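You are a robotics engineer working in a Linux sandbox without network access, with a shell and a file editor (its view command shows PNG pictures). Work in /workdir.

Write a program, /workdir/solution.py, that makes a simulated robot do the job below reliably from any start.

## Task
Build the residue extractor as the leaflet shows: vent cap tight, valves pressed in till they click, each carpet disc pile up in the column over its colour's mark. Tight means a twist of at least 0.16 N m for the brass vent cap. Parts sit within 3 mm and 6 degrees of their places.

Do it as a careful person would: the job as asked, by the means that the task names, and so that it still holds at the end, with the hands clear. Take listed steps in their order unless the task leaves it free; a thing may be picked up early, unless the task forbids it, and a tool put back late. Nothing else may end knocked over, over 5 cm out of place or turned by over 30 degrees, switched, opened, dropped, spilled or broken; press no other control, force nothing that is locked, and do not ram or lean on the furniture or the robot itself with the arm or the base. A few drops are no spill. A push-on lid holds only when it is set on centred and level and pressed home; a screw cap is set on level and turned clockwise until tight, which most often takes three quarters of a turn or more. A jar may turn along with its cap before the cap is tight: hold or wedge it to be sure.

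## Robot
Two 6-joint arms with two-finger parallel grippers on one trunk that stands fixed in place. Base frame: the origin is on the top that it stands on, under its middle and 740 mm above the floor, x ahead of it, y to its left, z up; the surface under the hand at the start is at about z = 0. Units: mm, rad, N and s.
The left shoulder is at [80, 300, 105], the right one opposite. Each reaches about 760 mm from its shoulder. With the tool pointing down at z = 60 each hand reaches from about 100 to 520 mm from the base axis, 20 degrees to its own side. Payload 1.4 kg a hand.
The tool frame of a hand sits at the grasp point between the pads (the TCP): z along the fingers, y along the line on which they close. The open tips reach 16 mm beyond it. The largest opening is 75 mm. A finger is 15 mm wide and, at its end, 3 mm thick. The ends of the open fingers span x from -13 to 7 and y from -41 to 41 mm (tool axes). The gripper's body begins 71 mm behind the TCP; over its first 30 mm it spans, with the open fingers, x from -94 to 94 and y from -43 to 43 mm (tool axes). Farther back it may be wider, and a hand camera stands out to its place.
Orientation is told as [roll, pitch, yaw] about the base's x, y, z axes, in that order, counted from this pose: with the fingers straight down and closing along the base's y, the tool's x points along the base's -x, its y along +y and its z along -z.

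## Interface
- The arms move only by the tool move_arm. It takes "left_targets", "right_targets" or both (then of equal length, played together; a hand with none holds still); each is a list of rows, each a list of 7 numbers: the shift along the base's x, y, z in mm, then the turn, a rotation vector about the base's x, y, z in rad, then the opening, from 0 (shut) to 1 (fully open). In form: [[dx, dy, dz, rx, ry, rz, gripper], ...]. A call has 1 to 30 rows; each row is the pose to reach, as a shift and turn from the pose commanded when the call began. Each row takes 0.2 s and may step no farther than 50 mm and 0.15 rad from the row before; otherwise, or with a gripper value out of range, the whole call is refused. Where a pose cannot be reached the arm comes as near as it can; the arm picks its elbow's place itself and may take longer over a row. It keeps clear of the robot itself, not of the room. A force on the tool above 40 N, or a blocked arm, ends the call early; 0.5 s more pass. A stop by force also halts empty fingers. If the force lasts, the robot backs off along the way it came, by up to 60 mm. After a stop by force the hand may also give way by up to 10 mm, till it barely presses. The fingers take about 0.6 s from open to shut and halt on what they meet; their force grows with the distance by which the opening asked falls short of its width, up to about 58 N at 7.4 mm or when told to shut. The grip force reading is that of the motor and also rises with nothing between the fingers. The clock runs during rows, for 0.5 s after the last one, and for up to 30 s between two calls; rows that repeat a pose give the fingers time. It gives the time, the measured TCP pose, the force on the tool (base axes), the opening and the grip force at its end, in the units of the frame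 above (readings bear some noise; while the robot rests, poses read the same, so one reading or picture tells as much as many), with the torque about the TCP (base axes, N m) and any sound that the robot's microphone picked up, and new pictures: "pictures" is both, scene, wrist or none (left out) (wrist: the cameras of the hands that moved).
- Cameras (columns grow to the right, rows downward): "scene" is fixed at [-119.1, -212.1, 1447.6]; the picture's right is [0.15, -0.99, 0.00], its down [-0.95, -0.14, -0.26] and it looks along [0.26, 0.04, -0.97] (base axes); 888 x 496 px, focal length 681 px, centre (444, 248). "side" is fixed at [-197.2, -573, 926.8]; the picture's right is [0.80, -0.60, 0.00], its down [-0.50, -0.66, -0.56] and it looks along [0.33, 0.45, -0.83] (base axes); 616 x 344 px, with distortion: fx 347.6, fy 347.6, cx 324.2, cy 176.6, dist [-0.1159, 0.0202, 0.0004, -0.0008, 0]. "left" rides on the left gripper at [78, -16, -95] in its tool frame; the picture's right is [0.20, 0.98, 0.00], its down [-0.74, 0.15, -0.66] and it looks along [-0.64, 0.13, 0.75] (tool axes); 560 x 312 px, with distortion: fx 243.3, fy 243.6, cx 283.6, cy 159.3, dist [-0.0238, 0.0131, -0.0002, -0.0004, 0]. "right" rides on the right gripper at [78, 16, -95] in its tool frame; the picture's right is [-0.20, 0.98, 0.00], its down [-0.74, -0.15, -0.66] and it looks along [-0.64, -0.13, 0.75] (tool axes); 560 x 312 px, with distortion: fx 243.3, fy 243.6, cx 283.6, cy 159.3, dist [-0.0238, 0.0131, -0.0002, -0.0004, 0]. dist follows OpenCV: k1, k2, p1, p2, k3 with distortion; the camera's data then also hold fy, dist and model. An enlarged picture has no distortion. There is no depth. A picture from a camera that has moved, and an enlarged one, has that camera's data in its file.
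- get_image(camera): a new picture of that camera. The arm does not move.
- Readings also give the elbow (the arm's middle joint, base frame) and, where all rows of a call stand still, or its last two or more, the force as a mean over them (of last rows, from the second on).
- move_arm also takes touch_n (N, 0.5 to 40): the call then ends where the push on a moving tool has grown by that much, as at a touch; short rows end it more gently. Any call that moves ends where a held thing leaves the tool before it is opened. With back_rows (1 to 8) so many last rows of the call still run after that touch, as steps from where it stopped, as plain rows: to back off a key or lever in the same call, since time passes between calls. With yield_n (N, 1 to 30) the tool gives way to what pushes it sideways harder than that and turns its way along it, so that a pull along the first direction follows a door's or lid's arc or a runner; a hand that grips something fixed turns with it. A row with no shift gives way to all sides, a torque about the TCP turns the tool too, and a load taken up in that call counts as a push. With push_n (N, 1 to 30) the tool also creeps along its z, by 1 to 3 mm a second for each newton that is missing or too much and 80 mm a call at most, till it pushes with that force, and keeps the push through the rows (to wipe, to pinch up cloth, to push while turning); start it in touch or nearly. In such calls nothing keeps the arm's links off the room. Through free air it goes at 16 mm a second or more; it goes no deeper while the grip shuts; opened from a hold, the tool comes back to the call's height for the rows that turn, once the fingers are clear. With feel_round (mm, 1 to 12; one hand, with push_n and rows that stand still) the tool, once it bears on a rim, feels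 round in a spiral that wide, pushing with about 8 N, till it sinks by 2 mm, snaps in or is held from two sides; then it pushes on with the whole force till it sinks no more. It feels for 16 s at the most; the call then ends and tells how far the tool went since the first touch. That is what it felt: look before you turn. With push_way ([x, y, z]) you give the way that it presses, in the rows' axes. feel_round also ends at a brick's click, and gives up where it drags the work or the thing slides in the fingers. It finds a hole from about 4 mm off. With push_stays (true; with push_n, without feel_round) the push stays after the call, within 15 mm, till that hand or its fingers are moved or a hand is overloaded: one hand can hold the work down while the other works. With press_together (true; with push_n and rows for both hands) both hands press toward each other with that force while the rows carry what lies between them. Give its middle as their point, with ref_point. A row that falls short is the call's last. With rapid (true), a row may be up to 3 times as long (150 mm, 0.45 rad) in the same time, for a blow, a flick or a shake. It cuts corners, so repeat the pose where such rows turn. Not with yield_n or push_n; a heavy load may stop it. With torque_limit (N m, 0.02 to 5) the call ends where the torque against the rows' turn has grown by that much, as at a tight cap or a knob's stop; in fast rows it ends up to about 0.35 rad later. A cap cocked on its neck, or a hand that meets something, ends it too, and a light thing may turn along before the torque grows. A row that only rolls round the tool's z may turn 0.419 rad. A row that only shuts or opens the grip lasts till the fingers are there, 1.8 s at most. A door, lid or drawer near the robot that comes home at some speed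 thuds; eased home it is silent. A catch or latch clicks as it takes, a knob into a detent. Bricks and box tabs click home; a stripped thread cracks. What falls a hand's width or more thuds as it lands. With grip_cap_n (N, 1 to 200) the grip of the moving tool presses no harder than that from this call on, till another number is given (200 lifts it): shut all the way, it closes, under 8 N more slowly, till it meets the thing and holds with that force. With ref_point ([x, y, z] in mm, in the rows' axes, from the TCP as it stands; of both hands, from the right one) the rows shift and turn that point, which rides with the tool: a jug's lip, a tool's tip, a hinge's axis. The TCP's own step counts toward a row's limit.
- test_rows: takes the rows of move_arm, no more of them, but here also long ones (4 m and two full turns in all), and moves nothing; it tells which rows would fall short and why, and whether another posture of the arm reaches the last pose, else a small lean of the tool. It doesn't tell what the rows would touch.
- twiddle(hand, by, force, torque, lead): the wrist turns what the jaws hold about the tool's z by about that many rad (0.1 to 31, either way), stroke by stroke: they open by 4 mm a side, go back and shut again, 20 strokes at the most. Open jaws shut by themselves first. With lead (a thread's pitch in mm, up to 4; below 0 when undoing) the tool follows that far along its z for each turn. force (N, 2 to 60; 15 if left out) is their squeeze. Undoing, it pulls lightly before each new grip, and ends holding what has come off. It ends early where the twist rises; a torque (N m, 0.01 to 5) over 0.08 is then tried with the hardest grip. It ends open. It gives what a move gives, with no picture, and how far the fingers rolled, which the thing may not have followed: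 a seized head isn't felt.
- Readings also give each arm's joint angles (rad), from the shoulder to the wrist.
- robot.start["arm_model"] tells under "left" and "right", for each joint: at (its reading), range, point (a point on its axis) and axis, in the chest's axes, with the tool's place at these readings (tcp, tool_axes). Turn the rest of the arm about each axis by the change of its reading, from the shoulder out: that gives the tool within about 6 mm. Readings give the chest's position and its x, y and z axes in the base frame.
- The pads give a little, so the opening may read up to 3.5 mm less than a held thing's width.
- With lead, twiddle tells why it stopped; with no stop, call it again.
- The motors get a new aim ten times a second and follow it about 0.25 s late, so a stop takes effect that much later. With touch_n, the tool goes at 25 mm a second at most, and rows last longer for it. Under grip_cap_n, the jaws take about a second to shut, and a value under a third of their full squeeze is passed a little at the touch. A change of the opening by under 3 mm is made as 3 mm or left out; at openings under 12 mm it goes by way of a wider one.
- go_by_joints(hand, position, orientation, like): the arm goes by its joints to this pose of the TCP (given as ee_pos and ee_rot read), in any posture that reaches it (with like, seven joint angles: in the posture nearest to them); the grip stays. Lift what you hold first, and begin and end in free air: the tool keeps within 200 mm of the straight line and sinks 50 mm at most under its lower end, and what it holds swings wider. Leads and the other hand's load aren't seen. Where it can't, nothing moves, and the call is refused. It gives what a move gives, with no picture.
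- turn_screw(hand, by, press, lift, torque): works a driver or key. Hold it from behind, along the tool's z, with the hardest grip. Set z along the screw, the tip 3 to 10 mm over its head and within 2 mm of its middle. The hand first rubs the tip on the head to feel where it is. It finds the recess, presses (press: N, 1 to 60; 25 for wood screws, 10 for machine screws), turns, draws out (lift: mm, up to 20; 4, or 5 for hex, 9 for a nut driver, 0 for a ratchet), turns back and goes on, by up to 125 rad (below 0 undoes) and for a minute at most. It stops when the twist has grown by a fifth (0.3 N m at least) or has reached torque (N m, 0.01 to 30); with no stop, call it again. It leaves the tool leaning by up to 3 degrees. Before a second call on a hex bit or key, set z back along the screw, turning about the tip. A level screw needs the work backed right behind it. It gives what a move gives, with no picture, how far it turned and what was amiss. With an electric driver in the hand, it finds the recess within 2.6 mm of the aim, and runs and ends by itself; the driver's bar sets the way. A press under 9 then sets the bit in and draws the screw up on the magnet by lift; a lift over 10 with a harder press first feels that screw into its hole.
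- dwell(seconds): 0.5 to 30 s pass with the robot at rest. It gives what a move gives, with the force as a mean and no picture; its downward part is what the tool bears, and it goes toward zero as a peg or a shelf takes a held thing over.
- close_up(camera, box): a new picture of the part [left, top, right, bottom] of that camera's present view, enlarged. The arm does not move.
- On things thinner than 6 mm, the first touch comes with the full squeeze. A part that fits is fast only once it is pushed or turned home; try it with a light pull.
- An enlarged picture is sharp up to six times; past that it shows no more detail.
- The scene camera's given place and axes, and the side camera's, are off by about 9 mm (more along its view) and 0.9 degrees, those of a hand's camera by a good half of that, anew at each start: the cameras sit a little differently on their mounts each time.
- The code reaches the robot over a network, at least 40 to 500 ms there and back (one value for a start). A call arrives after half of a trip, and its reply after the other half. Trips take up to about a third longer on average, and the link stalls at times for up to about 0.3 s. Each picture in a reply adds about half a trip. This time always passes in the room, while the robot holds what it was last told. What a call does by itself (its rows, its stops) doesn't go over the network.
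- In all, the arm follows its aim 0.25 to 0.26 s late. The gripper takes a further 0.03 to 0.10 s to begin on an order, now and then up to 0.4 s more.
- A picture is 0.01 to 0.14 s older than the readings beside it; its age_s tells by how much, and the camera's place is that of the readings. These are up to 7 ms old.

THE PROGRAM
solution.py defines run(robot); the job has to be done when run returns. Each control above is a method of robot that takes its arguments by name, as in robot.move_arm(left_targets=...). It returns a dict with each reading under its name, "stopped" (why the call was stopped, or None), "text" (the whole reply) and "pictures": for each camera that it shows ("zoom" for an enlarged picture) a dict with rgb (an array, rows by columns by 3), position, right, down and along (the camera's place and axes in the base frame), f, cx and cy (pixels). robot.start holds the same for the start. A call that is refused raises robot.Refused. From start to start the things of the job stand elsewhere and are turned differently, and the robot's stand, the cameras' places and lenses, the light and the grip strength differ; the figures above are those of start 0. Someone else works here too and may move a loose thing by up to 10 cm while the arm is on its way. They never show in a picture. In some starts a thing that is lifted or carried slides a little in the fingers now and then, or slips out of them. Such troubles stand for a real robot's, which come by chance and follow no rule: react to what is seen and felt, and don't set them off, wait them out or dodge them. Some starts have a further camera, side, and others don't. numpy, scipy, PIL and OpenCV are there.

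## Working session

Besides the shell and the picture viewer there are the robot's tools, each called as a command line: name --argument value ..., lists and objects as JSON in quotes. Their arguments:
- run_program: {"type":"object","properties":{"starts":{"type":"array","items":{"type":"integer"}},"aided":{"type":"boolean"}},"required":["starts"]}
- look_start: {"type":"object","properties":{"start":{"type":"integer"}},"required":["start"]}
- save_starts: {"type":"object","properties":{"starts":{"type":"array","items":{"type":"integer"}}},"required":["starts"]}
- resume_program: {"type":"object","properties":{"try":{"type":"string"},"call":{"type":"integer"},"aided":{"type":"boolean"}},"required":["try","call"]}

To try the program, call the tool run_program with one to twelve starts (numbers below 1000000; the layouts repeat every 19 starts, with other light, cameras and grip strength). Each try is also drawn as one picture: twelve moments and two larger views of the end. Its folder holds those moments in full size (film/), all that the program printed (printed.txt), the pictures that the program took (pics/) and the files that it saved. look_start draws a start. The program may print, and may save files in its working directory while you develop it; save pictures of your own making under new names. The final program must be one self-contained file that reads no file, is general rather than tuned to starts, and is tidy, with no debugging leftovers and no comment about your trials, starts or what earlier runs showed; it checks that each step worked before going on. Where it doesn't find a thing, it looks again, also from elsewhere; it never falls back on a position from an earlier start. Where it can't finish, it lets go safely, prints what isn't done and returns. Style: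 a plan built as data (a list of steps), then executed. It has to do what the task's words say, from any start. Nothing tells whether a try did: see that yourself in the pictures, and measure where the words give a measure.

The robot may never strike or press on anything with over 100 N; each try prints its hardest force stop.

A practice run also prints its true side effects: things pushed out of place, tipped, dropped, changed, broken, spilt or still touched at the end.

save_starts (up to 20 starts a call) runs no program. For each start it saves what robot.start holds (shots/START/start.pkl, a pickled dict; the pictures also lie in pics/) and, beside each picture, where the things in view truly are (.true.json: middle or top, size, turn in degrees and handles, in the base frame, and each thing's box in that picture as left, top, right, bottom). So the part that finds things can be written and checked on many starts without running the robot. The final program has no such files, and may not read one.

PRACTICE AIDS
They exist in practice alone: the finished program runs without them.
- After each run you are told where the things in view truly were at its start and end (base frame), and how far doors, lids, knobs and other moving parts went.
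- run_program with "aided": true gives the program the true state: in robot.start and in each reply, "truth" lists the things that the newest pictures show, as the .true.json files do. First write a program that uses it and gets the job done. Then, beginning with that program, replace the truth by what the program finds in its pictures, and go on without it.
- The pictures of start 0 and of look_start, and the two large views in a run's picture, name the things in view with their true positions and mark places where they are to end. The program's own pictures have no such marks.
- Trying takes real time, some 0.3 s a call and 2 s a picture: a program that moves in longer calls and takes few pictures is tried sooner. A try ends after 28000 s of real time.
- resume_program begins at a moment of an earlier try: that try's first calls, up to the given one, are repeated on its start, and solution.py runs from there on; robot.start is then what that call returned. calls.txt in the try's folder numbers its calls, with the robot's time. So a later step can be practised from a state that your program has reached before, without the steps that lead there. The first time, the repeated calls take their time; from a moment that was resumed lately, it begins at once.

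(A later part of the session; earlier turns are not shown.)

View /workdir/v/a.png

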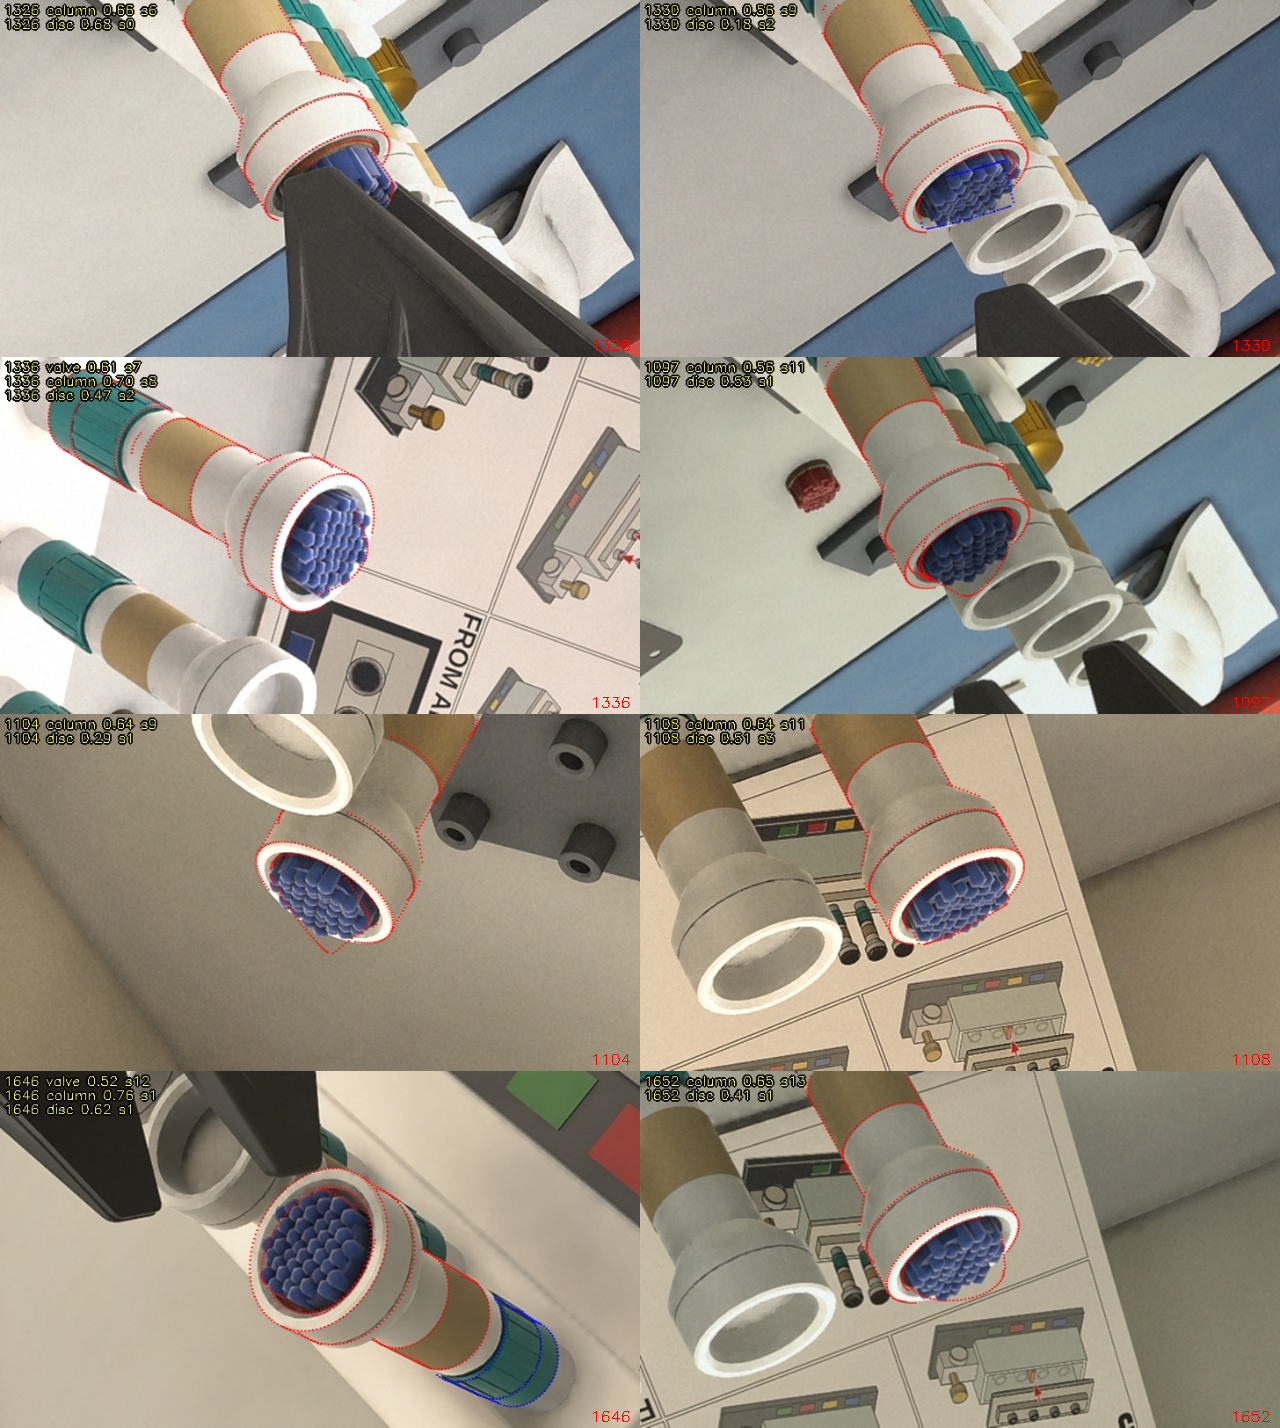

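```bash
cd /workdir; cat src/p3_parts.py; sed -n '/^def patch_colours/,$p' src/p4_vision.py; cat src/p6_search.py
```

```text
# ------------------------------------------------------------------- parts
# A part's frame lies in the middle of its underside, z up as it is installed.

STATIONS, PITCH = (-60, -20, 20, 60), 40
SLAB, DECK = 7.9, 16.2
TANK_RIM = 88.0
STUB = (140.0, 0.0, 92.7)
RACK_FLOOR, RACK_RIM = 3.7, 25.7
LID_LIP, LID_PLATE, LID_RIDGE, PORT_TOP = 7.9, 13.9, 28.2, 41.0
VALVE_SPIGOT, VALVE_TOP = 11.0, 34.0
CUP_FLOOR, CUP_RIM = 58.1, 67.0

TINTS = {"blue": (0.58, 0.66, 1), "yellow": (1, 0.81, 0.38), "red": (1, 0.48, 0.46), "green": (0.75, 1, 0.71),
         "teal": (0.4, 0.98, 1), "tan": (1, 0.86, 0.65), "orange": (1, 0.46, 0.2), "grey": (1, 1, 1)}
PILES = ("blue", "yellow", "red", "green")
NEUTRAL = ("white", "grey", "dark")


def base_shape():
    shape = Shape().block((-104, 165), (-67.5, 43.3), (0, DECK))
    shape.block((96.2, 158), (-19.4, 19.4), (DECK, 50.5)).box((105, 150), (-38, -19), (DECK, 57.3))
    shape.frame_of_box((-96, 96), (-37, 37), (DECK, TANK_RIM))
    shape.rectangle((-90, 90), (-31, 31), TANK_RIM)
    for sign in (-1, 1):
        shape.box((-96, 96), (31 * sign, 37 * sign), (DECK, TANK_RIM))
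        shape.box((90 * sign, 96 * sign), (-37, 37), (DECK, TANK_RIM))
    for x in STATIONS:
        shape.rectangle((x - 13.1, x + 13.1), (-62.1, -43.9), DECK)
        shape.flat_patch(tuple(TINTS) + NEUTRAL, (x - 9, x + 9), (-59, -48), DECK)
    shape.flat_patch(("dark", "grey"), (85, 160), (-64, -46), DECK)
    return shape.turned((6.6, 50.5), (6.6, 81.3), (3.8, 81.3), (3.8, STUB[2]), at=STUB[:2])


def rack_shape():
    shape = Shape().block((-88.9, 88.9), (-29.8, 29.8), (0, RACK_FLOOR))
    shape.block((-2.8, 2.8), (-13.4, 13.4), (RACK_FLOOR, 62))
    for x in STATIONS:
        shape.turned((14.7, RACK_FLOOR), (14.7, RACK_RIM), at=(x, 0))
        shape.rings((14.7, RACK_FLOOR), (14.3, RACK_RIM), (11.4, RACK_RIM), at=(x, 0))
    return shape.flat_patch(("orange", "red"), (-82, 82), (-24, 24), RACK_FLOOR)


def lid_shape():
    shape = Shape().block((-95.9, 95.9), (-36.9, 36.9), (LID_LIP, LID_PLATE))
    shape.block((-83.4, 83.4), (-13.8, 13.8), (LID_PLATE, LID_RIDGE))
    shape.box((-89, 89), (-30, 30), (0, LID_LIP)).rectangle((-89, 89), (-30, 30), 0)
    for x in STATIONS:
        shape.turned((7.8, LID_RIDGE), (7.8, PORT_TOP), at=(x, 0))
        shape.rings((7.8, LID_RIDGE), (7.7, PORT_TOP - 0.3), (5.3, PORT_TOP), at=(x, 0))
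    return shape.flat_patch(("white",), (-90, 90), (-31, 31), LID_PLATE)


def valve_shape():
    shape = Shape().turned((3.9, 1.5), (3.9, VALVE_SPIGOT), (9.4, VALVE_SPIGOT), (9.5, VALVE_TOP))
    shape.round_patch(("teal",), (9.5, 15), (9.5, 22), (9.5, 29))
    shape.round_patch(("teal",), (7, VALVE_TOP), facing=1).round_patch(("teal",), (7, VALVE_SPIGOT), facing=-1)
    return shape.rings((2.6, 0), (9.4, VALVE_SPIGOT), (9.6, 19), (9.5, VALVE_TOP), (4.9, VALVE_TOP))


def column_shape():
    shape = Shape().turned((3.4, 1), (3.4, 13), (9.5, 19), (9.5, 47.4), (14.4, 54.6), (14.4, CUP_RIM))
    shape.round_patch(("tan",), (9.5, 26), (9.5, 33)).round_patch(NEUTRAL, (14.4, 59), (14.4, 63))
    shape.round_patch(("white", "grey"), (12.8, CUP_RIM), facing=1)
    return shape.rings((3, 0), (9.5, 21.3), (9.5, 37.5), (14.4, CUP_FLOOR), (14.4, CUP_RIM), (11.2, CUP_RIM))


def vial_shape():
    shape = Shape().turned((11, 0), (11, 36.4), opaque=False).turned((11, 36.4), (11, 47.5))
    shape.turned((11, 47.5), (11, 56), opaque=False)
    shape.round_patch(NEUTRAL, (11, 12), (11, 24), (11, 42)).round_patch(NEUTRAL, (4, 56), (8, 56), facing=1)
    return shape.rings((11, 0), (11, 36.4), (11, 47.5), (11, 56))


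def disc_shape():
    shape = Shape(0.65).turned((10.5, 0), (10.5, 3), (9.7, 3), (9.7, 12)).box((-6, 6), (-6, 6), (12, 13), opaque=False)
    shape.round_patch(PILES, (3, 12), (6.5, 12), facing=1)
    shape.round_patch(PILES + ("tan", "dark"), (9.7, 6), (9.7, 9.5))
    shape.round_patch(("tan",), (3, 0), (7, 0), facing=-1)
    return shape.rings((9.7, 3)).rim(10.5, 0, -1).rim(10.5, 3, 1).rim(9.4, 12, 1)


def cap_shape():
    shape = Shape().turned((13.7, 0), (13.6, 16.6))
    brass = ("yellow", "tan", "orange")
    shape.round_patch(brass, (6, 16.6), (11, 16.6), facing=1).round_patch(brass, (13.7, 4), (13.7, 10))
    shape.round_patch(brass, (9, 0), (12, 0), facing=-1)
    return shape.rings((13.7, 0), (13.7, 12.9), (13.5, 16.6), (10.5, 0), (5, 0))


def plate_shape():
    shape = Shape().block((-102.6, 102.6), (-50.2, 50.2), (0, SLAB))
    for at in itertools.product((-81, -27, 27, 81), (-28.2, 28.2)):
        shape.turned((8.8, SLAB), (8.8, 20.9), at=at).rings((8.8, 20.9), (4.4, 20.9), at=at)
    return shape.flat_patch(("dark",), (-95, 95), (-12, 12), SLAB)


def strip_shape():
    shape = Shape().block((-102.6, 102.6), (-22.4, 22.4), (0, SLAB))
    for x in (-81, -27, 27, 81):
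        shape.turned((7.9, SLAB), (7.9, 16.5), at=(x, 0)).rings((7.9, 16.5), at=(x, 0))
    return shape.flat_patch(("dark", "grey"), (-96, 96), (-17, 17), SLAB)


def leaflet_shape():
    """A board that leans back from its lower edge, with all that may be behind it."""
    board, shape = turn(1, -np.pi / 3), Shape()
    for corners in ([(300, 214), (0, 214), (0, -214), (300, -214)], [(96, 203), (96, -203)], [(7, 0), (272, 0)],
                    [(184, 203), (184, -203)], [(11, -17), (11, -184), (80, -184), (80, -17), (11, -17)]):
        shape.line(*carry(board, [(v, u, 0) for v, u in corners]))
    shape.flat_patch(("white", "grey", "tan"), (15, 85), (150, 195), 0, board)
    shape.flat_patch(("dark",), (14, 34), (-178, -150), 0, board)
    return shape.bulk([(x, y, z) for x, z in ((1, 0), (153, 264), (165, 264), (165, 0)) for y in (-215, 215)])


def foot_shape():
    shape = Shape().box((-35, 35), (-100, 100), (0, 2)).line((35, -92, 1), (35, 92, 1))
    for sign in (-1, 1):
        shape.line((-28, 100 * sign, 1), (27, 100 * sign, 1))
    for at in itertools.product((-20, 20), (-90, -50, 50, 90)):
        shape.rings((2.8, 2), at=at)
    return shape


SHAPES = {"base": base_shape(), "rack": rack_shape(), "lid": lid_shape(), "valve": valve_shape(),
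          "column": column_shape(), "vial": vial_shape(), "disc": disc_shape(), "cap": cap_shape(),
          "plate": plate_shape(), "strip": strip_shape(), "leaflet": leaflet_shape(),
          "foot": foot_shape()}
TOWER = Shape().box((-100, 100), (-25, 25), (0, 205)).solids
# --------------------------------------------------------- searching a picture

RESTING_TILTS = {"valve": (90, 0, 180), "column": (0, 82, 180), "vial": (0, 90),
                 "disc": (0, 180, 90), "cap": (0, 180, 90)}
COLOURFUL = ("valve", "disc", "cap")
SPOTS = np.array([(x, y, 0.0) for x in range(-20, 800, 20) for y in range(-940, 760, 20)
                  if math.hypot(x - 60, abs(y) - 300) < 720])


def resting(kind, tilt, yaw=0.0):
    """The pose of a part that rests on the table with its middle over the origin."""
    shape, pose = SHAPES[kind], turn(2, yaw) @ turn(1, math.radians(tilt))
    x, y, _ = carry(pose, shape.middle)
    return shifted(pose, (-x, -y, -carry(pose, shape.corners)[:, 2].min()))


def overhead(view, spots, height, grain):
    """The view as if its camera looked straight down: a shift on the table is one in it."""
    low, high = spots[:, :2].min(0), spots[:, :2].max(0)
    size = ((high - low) / grain).astype(int) + 1
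    flat = np.mgrid[:size[0], :size[1]].T * grain * [1, -1] + [low[0], high[1]]
    pixels, depths = view.project(np.dstack([flat, np.full(flat.shape[:2], height)]))
    source = cv2.GaussianBlur(view.image, (0, 0), 0.4 * grain * view.scale(spots.mean(0)))
    centre = (view.eye[:2] - flat[0, 0]) * [1, -1] / grain + 0.5
    top = View({"rgb": sample(source, pixels), "f": (view.eye[2] - height) / grain, "cx": centre[0], "cy": centre[1]},
               SimpleNamespace(pose=frame(view.eye, np.diag([1.0, -1.0, -1.0]))))
    top.level(1)[1][~view.inside(pixels) | (depths < 20)] = 0
    return top


def busy_spots(view, spots, kind):
    """Those of the spots near which the picture has edges and, if the part has them, colours."""
    image, ways, _ = view.level(2)
    sign = norm(ways, axis=2) > 0.5
    if kind in COLOURFUL:
        balanced = image / view.camera.white + 1
        sign &= np.ptp(balanced, axis=2) > 0.17 * balanced.max(2)
    size = 2 * int(8 * view.scale(spots.mean(0))) + 1
    share = cv2.blur(sign.astype(np.float32), (size, size))
    return spots[sample(share, view.project(spots + UP * 10)[0][None] / 2)[0] > 0.02]


def likely_poses(view, kind, spots):
    """Resting poses near the spots, those first at which the part's edges match best."""
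    shape, found = SHAPES[kind], []
    grain, border = float(np.clip(shape.radius / 28, 0.9, 4)), shape.radius * 1.6 + 25
    for tilt in RESTING_TILTS.get(kind, (0,)):
        height = carry(resting(kind, tilt), shape.middle)[2]
        top = overhead(view, np.vstack([spots - border, spots + border]), height, grain)
        reach = float(np.clip(1.3 * grain * (view.eye[2] - height) / height, 20, 40 * grain))
        period = np.pi if kind in ("rack", "lid", "plate", "strip") else 2 * np.pi
        upright = kind in RESTING_TILTS and tilt % 180 == 0
        yaws = np.linspace(0, period, 1 if upright else int(period * shape.radius / grain / 4), endpoint=False)
        rests = [resting(kind, tilt, yaw) for yaw in yaws if kind != "leaflet" or math.cos(yaw) > 0.2]
        blocks = (spots - spots.min(0)) // (2 * reach)
        for block in np.unique(blocks, axis=0):
            near = spots[(blocks == block).all(1)]
            place, steps = (near.min(0) + near.max(0)) / 2, int((np.ptp(near, axis=0).max() / 2 + 14) / grain)
            maps = []
            for rest in rests:
                trace = Trace(top, shape, shifted(rest, place), NOTHING, 3.0, 50, cropped=False)
                scores = shift_scores(top.level(1)[1], trace.pixels, trace.normals, steps)
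                maps.append(scores * min(1, len(trace) / 25))
            for value, x, y in peaks(np.max(maps, axis=0), 3, 6):
                rest = rests[int(np.argmax([scores[y, x] for scores in maps]))]
                found.append((value, shifted(rest, place + np.array([x - steps, steps - y, 0]) * grain)))
    return [pose for value, pose in sorted(found, key=lambda item: -item[0]) if value > 0.2]


def chroma(colour):
    return np.asarray(colour, float) / np.mean(colour)


def tint_of(colour):
    """The name of a colour that is given relative to the table around it."""
    name = min(TINTS, key=lambda name: norm(chroma(colour) - chroma(TINTS[name])))
    if name == "grey":
        return "white" if colour.mean() > 1.08 else "dark" if colour.mean() < 0.75 else "grey"
    return name


def name_piles(colours):
    """Shares the names of the pile colours out among some colours, of which some may be None."""
    def mismatch(names):
        return sum(norm(chroma(colour) - chroma(TINTS[name])) ** 2
                   for colour, name in zip(colours, names) if colour is not None)

    return min(itertools.permutations(PILES, len(colours)), key=mismatch)


def colours_at(view, points, blockers):
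    """The colours of those of the points that the view can see."""
    pixels, depths = view.project(points)
    seen = view.inside(pixels) & (depths > 20) & ~blockers.hide(points, view.eye)
    return sample(view.smooth, pixels[None])[0][seen] + 1.0


def table_white(view, blockers):
    """The colour cast of a camera, from the greyest spots of the table ahead."""
    colours = colours_at(view, SPOTS[norm(SPOTS - [300, 0, 0], axis=1) < 420], blockers)
    colours = np.vstack([np.ones(3), colours / colours.mean(1, keepdims=True)])
    return np.median(colours[np.argsort(colours.std(1))[:len(colours) * 2 // 3 + 1]], axis=0)


def bare_table(view, blockers):
    """The spots at which a view shows the grey or blue top of the bench, rather than a wall."""
    grid = np.mgrid[-200:780:20, -960:980:20, 0:1][..., 0].T.astype(float)
    pixels, depths = view.project(grid)
    colours = (sample(view.smooth, pixels) + 1) / view.camera.white
    seen = view.inside(pixels) & (depths > 50)
    seen[seen] = ~blockers.hide(grid[seen], view.eye)
    level = colours.mean(2)
    tints = colours / level[..., None]
    grey = (norm(tints - 1, axis=2) < 0.06) & (level > 0.45 * np.percentile(np.r_[level[seen], 0], 75))
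    table = seen & (grey | (tints[..., 2] - tints[..., 0] > 0.3))
    return grid[cv2.erode(table.astype(np.uint8), np.ones((3, 3), np.uint8), borderValue=0) > 0]


def surroundings(view, shape, pose, blockers):
    """The colours of the table on a ring around a shape."""
    angles = np.arange(0, 2 * np.pi, 0.15)
    ring = np.c_[np.cos(angles), np.sin(angles), 0 * angles] * (shape.radius + 12)
    return colours_at(view, ring + carry(pose, shape.middle) * [1, 1, 0], blockers)


def is_off_the_table(view, shape, pose, blockers):
    """Whether a shape is seen against the brown floor."""
    colours = surroundings(view, shape, pose, blockers) / view.camera.white
    return len(colours) > 8 and np.median((colours[:, 0] - colours[:, 2]) / colours.mean(1)) > 0.15


def patch_colours(view, shape, pose, blockers):
    """The colour of each patch of a shape; None where too little of it shows."""
    blockers = Solids.join([blockers, shape.solids.moved(pose).grown(-0.5)])
    table = surroundings(view, shape, pose, blockers)
    light = view.camera.white * (np.median(table.mean(1)) if len(table) > 4 else np.median(view.smooth[::8, ::8]))
    found = []
    for spots, _ in shape.patches:
        points, normals = carry(pose, spots[:, :3]), spots[:, 3:] @ pose[:3, :3].T
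        facing = normals @ unit(view.eye - points.mean(0)) > 0.4
        colours = colours_at(view, points[facing], blockers) if facing.any() else []
        found.append(np.median(colours, axis=0) / light if len(colours) >= 8 else None)
    return found


def colour_checks(view, shape, pose, blockers):
    """For each patch of a shape that shows, whether it has the right colour."""
    colours = patch_colours(view, shape, pose, blockers)
    return [tint_of(colour) in tints for colour, (_, tints) in zip(colours, shape.patches) if colour is not None]


def has_its_colours(view, shape, pose, blockers):
    return set(colour_checks(view, shape, pose, blockers)) == {True}
```

```bash
cd /workdir; cat src/p7_hand.py; sed -n 1125,1200p runs/034_start325/out.txt | cut -c1-200
```

```text
# ------------------------------------------------------------ driving an arm

WEIGHTS = {"rack": 0.8, "lid": 1.6, "cap": 0.4}


class Trouble(Exception):
    """A step that did not go as it should."""


class Hand:
    """One arm with its gripper and camera.

    The joints stick and trail their aim. So the aim leads each joint by its
    friction band while it moves, and returns to the band's middle at rest.
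    """

    BAND = np.array([0.01, 0.018, 0.02, 0.023, 0.02, 0.016])
    RESPONSE = np.array([0.38, 0.55, 0.55, 0.33, 0.33, 0.38])
    STIFFNESS = np.array([80.0, 80.0, 80.0, 10.0, 10.0, 10.0]) * 1000

    def __init__(self, cell, name):
        self.cell, self.name, self.side = cell, name, SIDES[name]
        start = cell.robot.start
        self.wrist = Wrist(cell.filter, self.side, self.read_joints(start))
        self.camera = Node(cell.filter, camera_pose(start["pictures"][name]),
                           [4.5] * 3 + [0.005] * 3, self.wrist, (0, 0, 0))
        self.lens = View(start["pictures"][name], self.camera)
        self.leads = np.array([-self.BAND, self.BAND])
        self.squeeze = None
        self.load, self.load_width, self.mishaps = None, 0.0, []
        self.read(start)
        self.aim, self.grip = self.wrist.joints, self.opening

    def read_joints(self, reply):
        """Joint angles, from their coarse readings sharpened by the tool's pose."""
        a, b, _, c, d, e, f = reply[self.name + "_joint angles"]
        joints = np.array([-self.side * a, b, c, d, -self.side * (e - np.pi / 2), -self.side * f])
        axes = Rotation.from_euler("xyz", reply[self.name + "_ee_rot"]).as_matrix() @ FINGERS_DOWN
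        told, pose = frame(reply[self.name + "_ee_pos"], axes), tool_pose(self.side, joints)
        weights = np.repeat([0.006, 1.0], 3)
        slopes = joint_twists(self.side, joints, pose[:3, 3]) * weights[:, None]
        miss = twist_between(pose, told, pose[:3, 3]) * weights
        return joints + np.linalg.solve(slopes.T @ slopes + np.eye(6), slopes.T @ miss)

    def read(self, reply):
        self.wrist.read(self.read_joints(reply))
        self.opening = float(reply[self.name + "_opening"])

    @property
    def pose(self):
        return self.wrist.pose

    @property
    def joints(self):
        return self.wrist.angles

    def fingers_at(self, pose):
        return finger_shape(round(max(self.opening, self.load_width), 1)).solids.moved(pose).grown(0.7)

    def solids_at(self, joints):
        frames = joint_frames(self.side, joints)
        balls = np.vstack([link_balls(frames), carry_balls(frames[-1], palm_balls(self.side))])
        return Solids.join([self.fingers_at(frames[-1]), ball_solids(balls)])

    @property
    def load_balls(self):
        return self.load and carry_balls(self.load.local, self.load.shape.balls)

    @property
    def sag(self):
        return self.sag_at(self.joints)

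    def sag_at(self, joints):
        if not self.load:
            return np.zeros(6)
        return self.bias(joints, UP * WEIGHTS.get(self.load.kind, 0.1), carry(self.load.local, self.load.middle))

    @property
    def rest_aim(self):
        return self.wrist.joints + self.leads.mean(0) + self.sag

    def room(self, joints):
        """How far true joint angles, or their readings, are from the nearest stop."""
        return np.minimum(joint_room(joints), joint_room(self.wrist.reading_for(joints)))

    def take_aim(self):
        """Tells the arm to stay where it is, after which its aim is known."""
        self.aim = a, b, c, d, e, f = within_stops(self.rest_aim)
        pose = tool_pose(self.side, self.aim)
        angles = Rotation.from_matrix(pose[:3, :3] @ FINGERS_DOWN).as_euler("xyz")
        posture = np.array([-self.side * a, b, 0, c, d, np.pi / 2 - self.side * e, -self.side * f])
        with suppress(Trouble):
            self.cell.call("go_by_joints", hand=self.name, position=pose[:3, 3].tolist(),
                           orientation=angles.tolist(), like=posture.tolist())

    def send(self, aims, **options):
        """Runs through the joint aims, a row each, split where a row is too long."""
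        aims = within_stops(aims)
        stops, last = [], tool_pose(self.side, self.aim)
        for start, end in zip([self.aim, *aims], aims):
            for count in itertools.count(1):
                part = [start + (end - start) * (i + 1) / count for i in range(count)]
                poses = [tool_pose(self.side, aim) for aim in part]
                steps = np.array([twist_between(a, b, a[:3, 3]) for a, b in zip([last, *poses], poses)])
                if norm(steps[:, :3], axis=1).max() < 48 and norm(steps[:, 3:], axis=1).max() < 0.145:
                    break
            stops, last = stops + list(zip(part, poses)), poses[-1]
        if self.squeeze:
            options["grip_cap_n"] = self.squeeze
        for first in range(0, len(stops), 30):
            batch, origin = stops[first:first + 30], tool_pose(self.side, self.aim)
            rows = [self.row(origin, pose, self.grip) for _, pose in batch]
            reply = self.cell.call("move_arm", **{self.name + "_targets": rows}, **options)
            self.aim = batch[-1][0]
            if reply["stopped"]:
                self.aim = self.wrist.joints
                raise Trouble(f"the {self.name} arm was stopped: {reply['stopped']}")

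    def objection(self, path, opening):
        """How the robot, which keeps clear of itself, takes some joint angles: 0 if they are free,
        infinite if it won't follow them, 0.5 if they leave no play at their end or it cannot tell."""
        path = [self.wrist.reading_for(joints) for joints in path[-12:]]
        aloft = np.r_[np.clip(path[0][0], -0.9, 0.9), 0.0, 1.3, 1.0, 0.0, path[0][5]]
        lead_in = [*np.linspace(self.aim, aloft, 7)[1:], *np.linspace(aloft, path[0], 7)[1:-1]]
        poses = [tool_pose(self.side, joints) for joints in lead_in + path]
        play = [shifted(poses[-1], (x, y, -3)) for x, y in ((7, 0), (0, 7), (-7, 0), (0, -7))]
        rows = [self.row(tool_pose(self.side, self.aim), pose, opening) for pose in poses + play]
        answer = self.cell.call("test_rows", **{self.name + "_targets": rows})["text"]
        short = re.search(r"\(row (\d+): ([^;]*)", answer)
        if not short:
            return 0.0
        return math.inf if len(lead_in) < int(short[1]) <= len(poses) and "other arm" not in short[2] else 0.5

    @staticmethod
    def row(origin, pose, opening):
        return [*twist_between(origin, pose, origin[:3, 3]).tolist(), min(1.0, opening / FULL_OPENING)]

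    def bias(self, joints, force, point=(0, 0, 0)):
        """The shift of the aim that makes a point in the tool frame push with a force."""
        place = carry(tool_pose(self.side, joints), point)
        return joint_twists(self.side, joints, place)[:3].T @ force / self.STIFFNESS

    def glide(self, path, hold=3, free=True, force=None, point=(0, 0, 0), relax=True, **options):
        """Follows true joint angles and comes to rest at the last of them."""
        path = [self.wrist.reading_for(joints) for joints in path]
        aims, way, last = [], np.zeros(6), self.wrist.joints
        for joints in path:
            moving = np.abs(joints - last) > 0.0008
            way, last = np.where(moving, np.sign(joints - last), way), np.where(moving, joints, last)
            aims.append(joints + self.leads.mean(0) + way * (self.leads[1] - self.leads[0]) / 2)
        aims += [aims[-1]] * (hold - 1) + [path[-1] + self.leads.mean(0)] * relax
        if force is not None:
            aims = [aim + self.bias(aim, force, point) for aim in aims]
        aims = [aim + self.sag_at(aim) for aim in aims]
        self.send(aims, **options)
        miss = path[-1] - self.wrist.joints
        if free and np.abs(miss).max() > 0.04:
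            self.take_aim()
            self.send([*spaced(self.aim, aims[-2], 0.05), aims[-2], aims[-1]])
            if np.abs(path[-1] - self.wrist.joints).max() > 0.05:
                self.take_aim()
                raise Trouble(f"the {self.name} arm did not get where it was sent")
        elif free and hold >= 3 and np.abs(miss).max() < 0.03:
            self.learn(way, 0.45 * np.clip(miss, -0.012, 0.012))

    def line(self, *targets, step=8.0):
        """Joint angles along straight lines through tool poses."""
        poses = []
        for start, end in zip([self.pose, *targets], targets):
            twists = spaced(np.zeros(6), twist_between(start, end, start[:3, 3]), [step] * 3 + [step / 120] * 3)
            poses += [nudged(start, twist, start[:3, 3]) for twist in twists]
        path = solve_joints(self.side, np.array(poses))
        if joint_room(path).min() < -0.2:
            raise Trouble(f"the {self.name} arm cannot keep to a straight line")
        return [kept_within_stops(self.side, joints, pose) for joints, pose in zip(path, poses)]

    def dip(self, angle):
        """Turns the shoulder alone, and leads it farther as long as it has not come along."""
        start, shoulder = self.joints, np.eye(6)[1]
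        for lead in (0, 0.006, 0.012, 0.018):
            self.glide(spaced(self.joints, start + shoulder * (angle + math.copysign(lead, angle)), 0.008), free=False)
            if (self.joints - start)[1] / angle > 0.7:
                break

    def pulse(self, change):
        """A brief tug that moves stuck joints by a small, bounded amount."""
        way, before = np.sign(change), self.wrist.joints
        tug = np.where(way > 0, self.leads[1], self.leads[0]) + way * 0.003 + change / self.RESPONSE
        self.send([np.where(way != 0, before + self.sag + tug, self.rest_aim), self.rest_aim + change])
        short = (change - (self.wrist.joints - before)) / self.RESPONSE
        self.learn(way, 0.7 * np.clip(short, -0.016, 0.016))

    def learn(self, way, shift):
        """Shifts the edges of the friction bands that the joints just ran on."""
        self.leads += shift * np.array([way < 0, way > 0]) + 0.4 * shift * np.array([way > 0, way < 0])
        middle, half = self.leads.mean(0), (self.leads[1] - self.leads[0]) / 2
        half = np.clip(half, 0.6 * self.BAND, 1.7 * self.BAND)
        self.leads = np.clip(middle, -0.012, 0.012) + np.outer([-1, 1], half)

    def expect(self, joints):
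        """Draws the friction bands toward their usual widths in a new posture."""
        band = self.BAND.copy()
        band[1] = 0.009 + norm((tool_pose(self.side, joints)[:3, 3] - arm_root(self.side))[:2]) / 35000
        self.leads += 0.4 * (np.array([-band, band]) - self.leads)

    def small_step(self, point, twist, scales):
        """The joint change for a small twist about a point. It moves as few joints as
        will put the tool's turn right, since each one that comes unstuck lands a little off."""
        slopes = scales @ joint_twists(self.side, self.joints, point)
        wanted, best = scales @ twist, (math.inf, None)
        for used in map(np.array, itertools.product((0, 1), repeat=6)):
            part = slopes * used
            change = np.linalg.solve(part.T @ part + np.eye(6) * 100, part.T @ wanted)
            cost = np.sum((part @ change - wanted) ** 2) + np.sum((part * (0.0007 + 0.2 * np.abs(change))) ** 2)
            best = min(best, (cost + 100 * change @ change, change), key=lambda item: item[0])
        if np.abs(slopes @ best[1] - wanted)[3:].max() < 0.9:
            return best[1]
        change = np.linalg.solve(slopes.T @ slopes + np.eye(6) * 30, slopes.T @ wanted)
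        return change / max(1.0, np.abs(change).max() / 0.15)

    def steer(self, miss, scales, tries=7):
        """Nudges the arm till the scaled twist that miss() gives is within one, and tells whether it
        came near that. If not, it may have met something, and what it felt is not learnt."""
        leads = self.leads.copy()
        for attempt in range(tries):
            point, twist = miss()
            if np.abs(scales @ twist).max() < 1:
                return True
            if attempt == 4 and np.abs(scales @ twist).max() > 4:
                self.leads = leads.copy()
                self.take_aim()
            change = self.small_step(point, twist, scales)
            if np.abs(change).max() > 0.016:
                self.glide([self.joints + change])
            elif change.any():
                self.pulse(change)
        near = np.abs(scales @ miss()[1]).max() < 3
        self.leads = self.leads if near else leads
        return near

    @contextmanager
    def trying(self, tool):
        """Remembers the tool pose if there is trouble at it."""
        try:
            yield
        except Trouble:
            self.mishaps.append(tool)
            raise

    def wariness(self, tools, reach=25.0):
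        """What tool poses cost for being like those at which there was trouble."""
        cost = np.zeros(tools.shape[:-2])
        for mishap in self.mishaps:
            near = norm(tools[..., :3, 3] - mishap[:3, 3], axis=-1) < reach
            cost += near * (0.7 + 2 * np.exp(-(norm(tools[..., :3, :3] - mishap[:3, :3], axis=(-2, -1)) / 0.6) ** 2))
        return cost

    def set_fingers(self, opening, squeeze=None):
        self.grip, self.squeeze = opening, squeeze or self.squeeze
        self.send([self.aim] * 2)
[1336 1791s]       fit right valve m 0.61/0.68 n 128 sur 7 3.9px [ 0.1  0.2  0.4  1.1  0.  -0.1]
[1336 1791s]       fit right column m 0.70/0.74 n 345 sur 8 4.1px [ 0.4 -0.1 -0.2  0.  -0.6  0. ]
[1336 1791s]       fit right disc m 0.47/0.38 n 35 sur 2 4.4px [-0.1  0.6 -3.   0.3  0.9 -0. ]
[1336 1791s]     placing disc aside 1.69 lean 30.76 depth 7.65 seen [disc column valve]
[1336 1791s]   visit [ 287.35 -253.13  194.72] [[ 48.55 291.56 127.08] [-111.16  -16.42  104.87] [-194.83   67.98  158.53]] <function>
[1342 1807s]   TROUBLE the right arm did not get where it was sent
[1342 1807s] ===== put the blue disc into its column cpu 148.40
[1342 1807s]   recover 0
[1343 1808s]   back_off left
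[1344 1809s]   back_off right
[1347 1821s]   visit [ 287.35 -253.13  194.72] [[ 48.55 291.56 127.08] [-111.16  -16.42  104.87] [-194.83   67.98  158.53]] <function>
[1353 1838s]   TROUBLE the right arm did not get where it was sent
[1353 1838s] ===== put the blue disc into its column cpu 149.06
[1353 1838s]   recover 0
[1354 1839s]   back_off left
[1355 1840s]   back_off right
[1358 1852s]   visit [ 287.35 -253.13  194.72] [[ 48.55 291.56 127.08] [-111.16  -16.42  104.87] [-194.83   67.98  158.53]] <function>
[1364 1868s]   TROUBLE the right arm did not get where it was sent
[1364 1868s] ===== put the blue disc into its column cpu 149.67
[1364 1868s]   recover 0
[1365 1869s]   back_off left
[1366 1870s]   back_off right
[1369 1883s]   visit [ 287.35 -253.13  194.72] [[ 48.55 291.56 127.08] [-111.16  -16.42  104.87] [-194.83   67.98  158.53]] <function>
[1375 1899s]   TROUBLE the right arm did not get where it was sent
[1375 1899s] ===== put the blue disc into its column cpu 150.28
[1375 1899s]   recover 0
[1376 1900s]   back_off left
[1377 1901s]   back_off right
[1380 1912s]   visit [ 287.35 -253.13  194.72] [[ 48.55 291.56 127.08] [-111.16  -16.42  104.87] [-194.83   67.98  158.53]] <function>
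[1386 1929s]   TROUBLE the right arm did not get where it was sent
[1386 1929s] ===== put the blue disc into its column cpu 150.91
[1386 1929s]   recover 0
[1387 1930s]   back_off left
[1388 1931s]   back_off right
[1391 1944s]   visit [ 287.35 -253.13  194.72] [[ 48.55 291.56 127.08] [-111.16  -16.42  104.87] [-194.83   67.98  158.53]] <function>
[1394 1956s]   face right <(5, 3)> <function> -> True
[1394 1956s]   inspect right
[1395 1956s]       fit right lid m 0.73/0.77 n 294 sur 3 0.8px [-0.5  0.9  0.5  0.4 -0.1 -0.1]
[1395 1956s]       fit right base m 0.64/0.66 n 153 sur 1 0.8px [-0.5  0.1 -0.1  0.1  0.1 -0.2]
[1395 1956s]       fit right leaflet m 0.60/0.69 n 180 sur 5 0.4px [ 0.2 -2.8 -0.5  0.1  0.  -0.3]
[1395 1956s]       fit right strip m 0.72/0.74 n 87 sur 1 0.5px [-0.7 -0.2  0.1 -0.   0.1  0. ]
[1396 1956s]       fit right valve m 0.57/0.61 n 129 sur 3 4.3px [ 0.2  0.5  0.6  0.5 -0.  -0. ]
[1396 1956s]       fit right column m 0.56/0.63 n 398 sur 14 4.5px [ 0.7 -0.1 -0.8 -0.1 -0.7  0. ]
[1396 1956s]       NOFIT right disc m 0.35/0.25 n 28 sur 1 4.6px [-0.1 -0.4 -1.7 -0.9 -1.   0. ]
[1396 1956s]     placing disc aside 1.65 lean 30.72 depth 7.58 seen [column valve]
[1396 1956s]   visit [ 287.31 -253.04  194.74] [[ 48.55 291.56 127.08] [-111.16  -16.42  104.87] [-194.83   67.98  158.53]] <function>
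[1401 1964s]   TROUBLE the right arm did not get where it was sent
[1401 1964s] ===== put the blue disc into its column cpu 151.96
[1401 1964s]   recover 0
[1402 1966s]   back_off left
[1403 1967s]   back_off right
[1406 1978s]   visit [ 287.31 -253.04  194.74] [[ 48.55 291.56 127.08] [-111.16  -16.42  104.87] [-194.83   67.98  158.53]] <function>
[1412 1995s]   TROUBLE the right arm did not get where it was sent
[1412 1995s] ===== put the blue disc into its column cpu 153.01
[1412 1995s]   recover 0
[1413 1996s]   back_off left
[1414 1997s]   back_off right
[1417 2009s]   visit [ 287.31 -253.04  194.74] [[ 48.55 291.56 127.08] [-111.16  -16.42  104.87] [-194.83   67.98  158.53]] <function>
[1423 2025s]   TROUBLE the right arm did not get where it was sent
[1423 2025s] ===== put the blue disc into its column cpu 153.99
[1423 2025s]   recover 0
[1424 2026s]   back_off left
[1425 2028s]   back_off right
[1428 2039s]   visit [ 287.31 -253.04  194.74] [[ 48.55 291.56 127.08] [-111.16  -16.42  104.87] [-194.83   67.98  158.53]] <function>
[1434 2056s]   TROUBLE the right arm did not get where it was sent
[1434 2056s] ===== put the blue disc into its column cpu 154.96
[1434 2056s]   recover 0
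[1435 2057s]   back_off left
[1436 2058s]   back_off right
[1439 2070s]   visit [ 287.31 -253.04  194.74] [[ 48.55 291.56 127.08] [-111.16  -16.42  104.87] [-194.83   67.98  158.53]] <function>
[1441 2075s]   face right <(5, 3)> <function> -> True
[1441 2075s]   inspect right
[1442 2075s]       fit right lid m 0.75/0.74 n 252 sur 1 0.8px [-0.4  0.6  0.   0.  -0.   0.1]
[1442 2075s]       fit right base m 0.54/0.54 n 165 sur 0 0.7px [-0.2  0.  -0.2 -0.   0.1  0.1]
[1442 2075s]       fit right leaflet m 0.62/0.70 n 216 sur 6 0.4px [ 0.8 -1.4 -2.7  0.1  0.3 -0.1]
[1442 2075s]       fit right strip m 0.65/0.65 n 42 sur 1 0.5px [-0.3 -0.3  0.3 -0.   0.   0.1]
```

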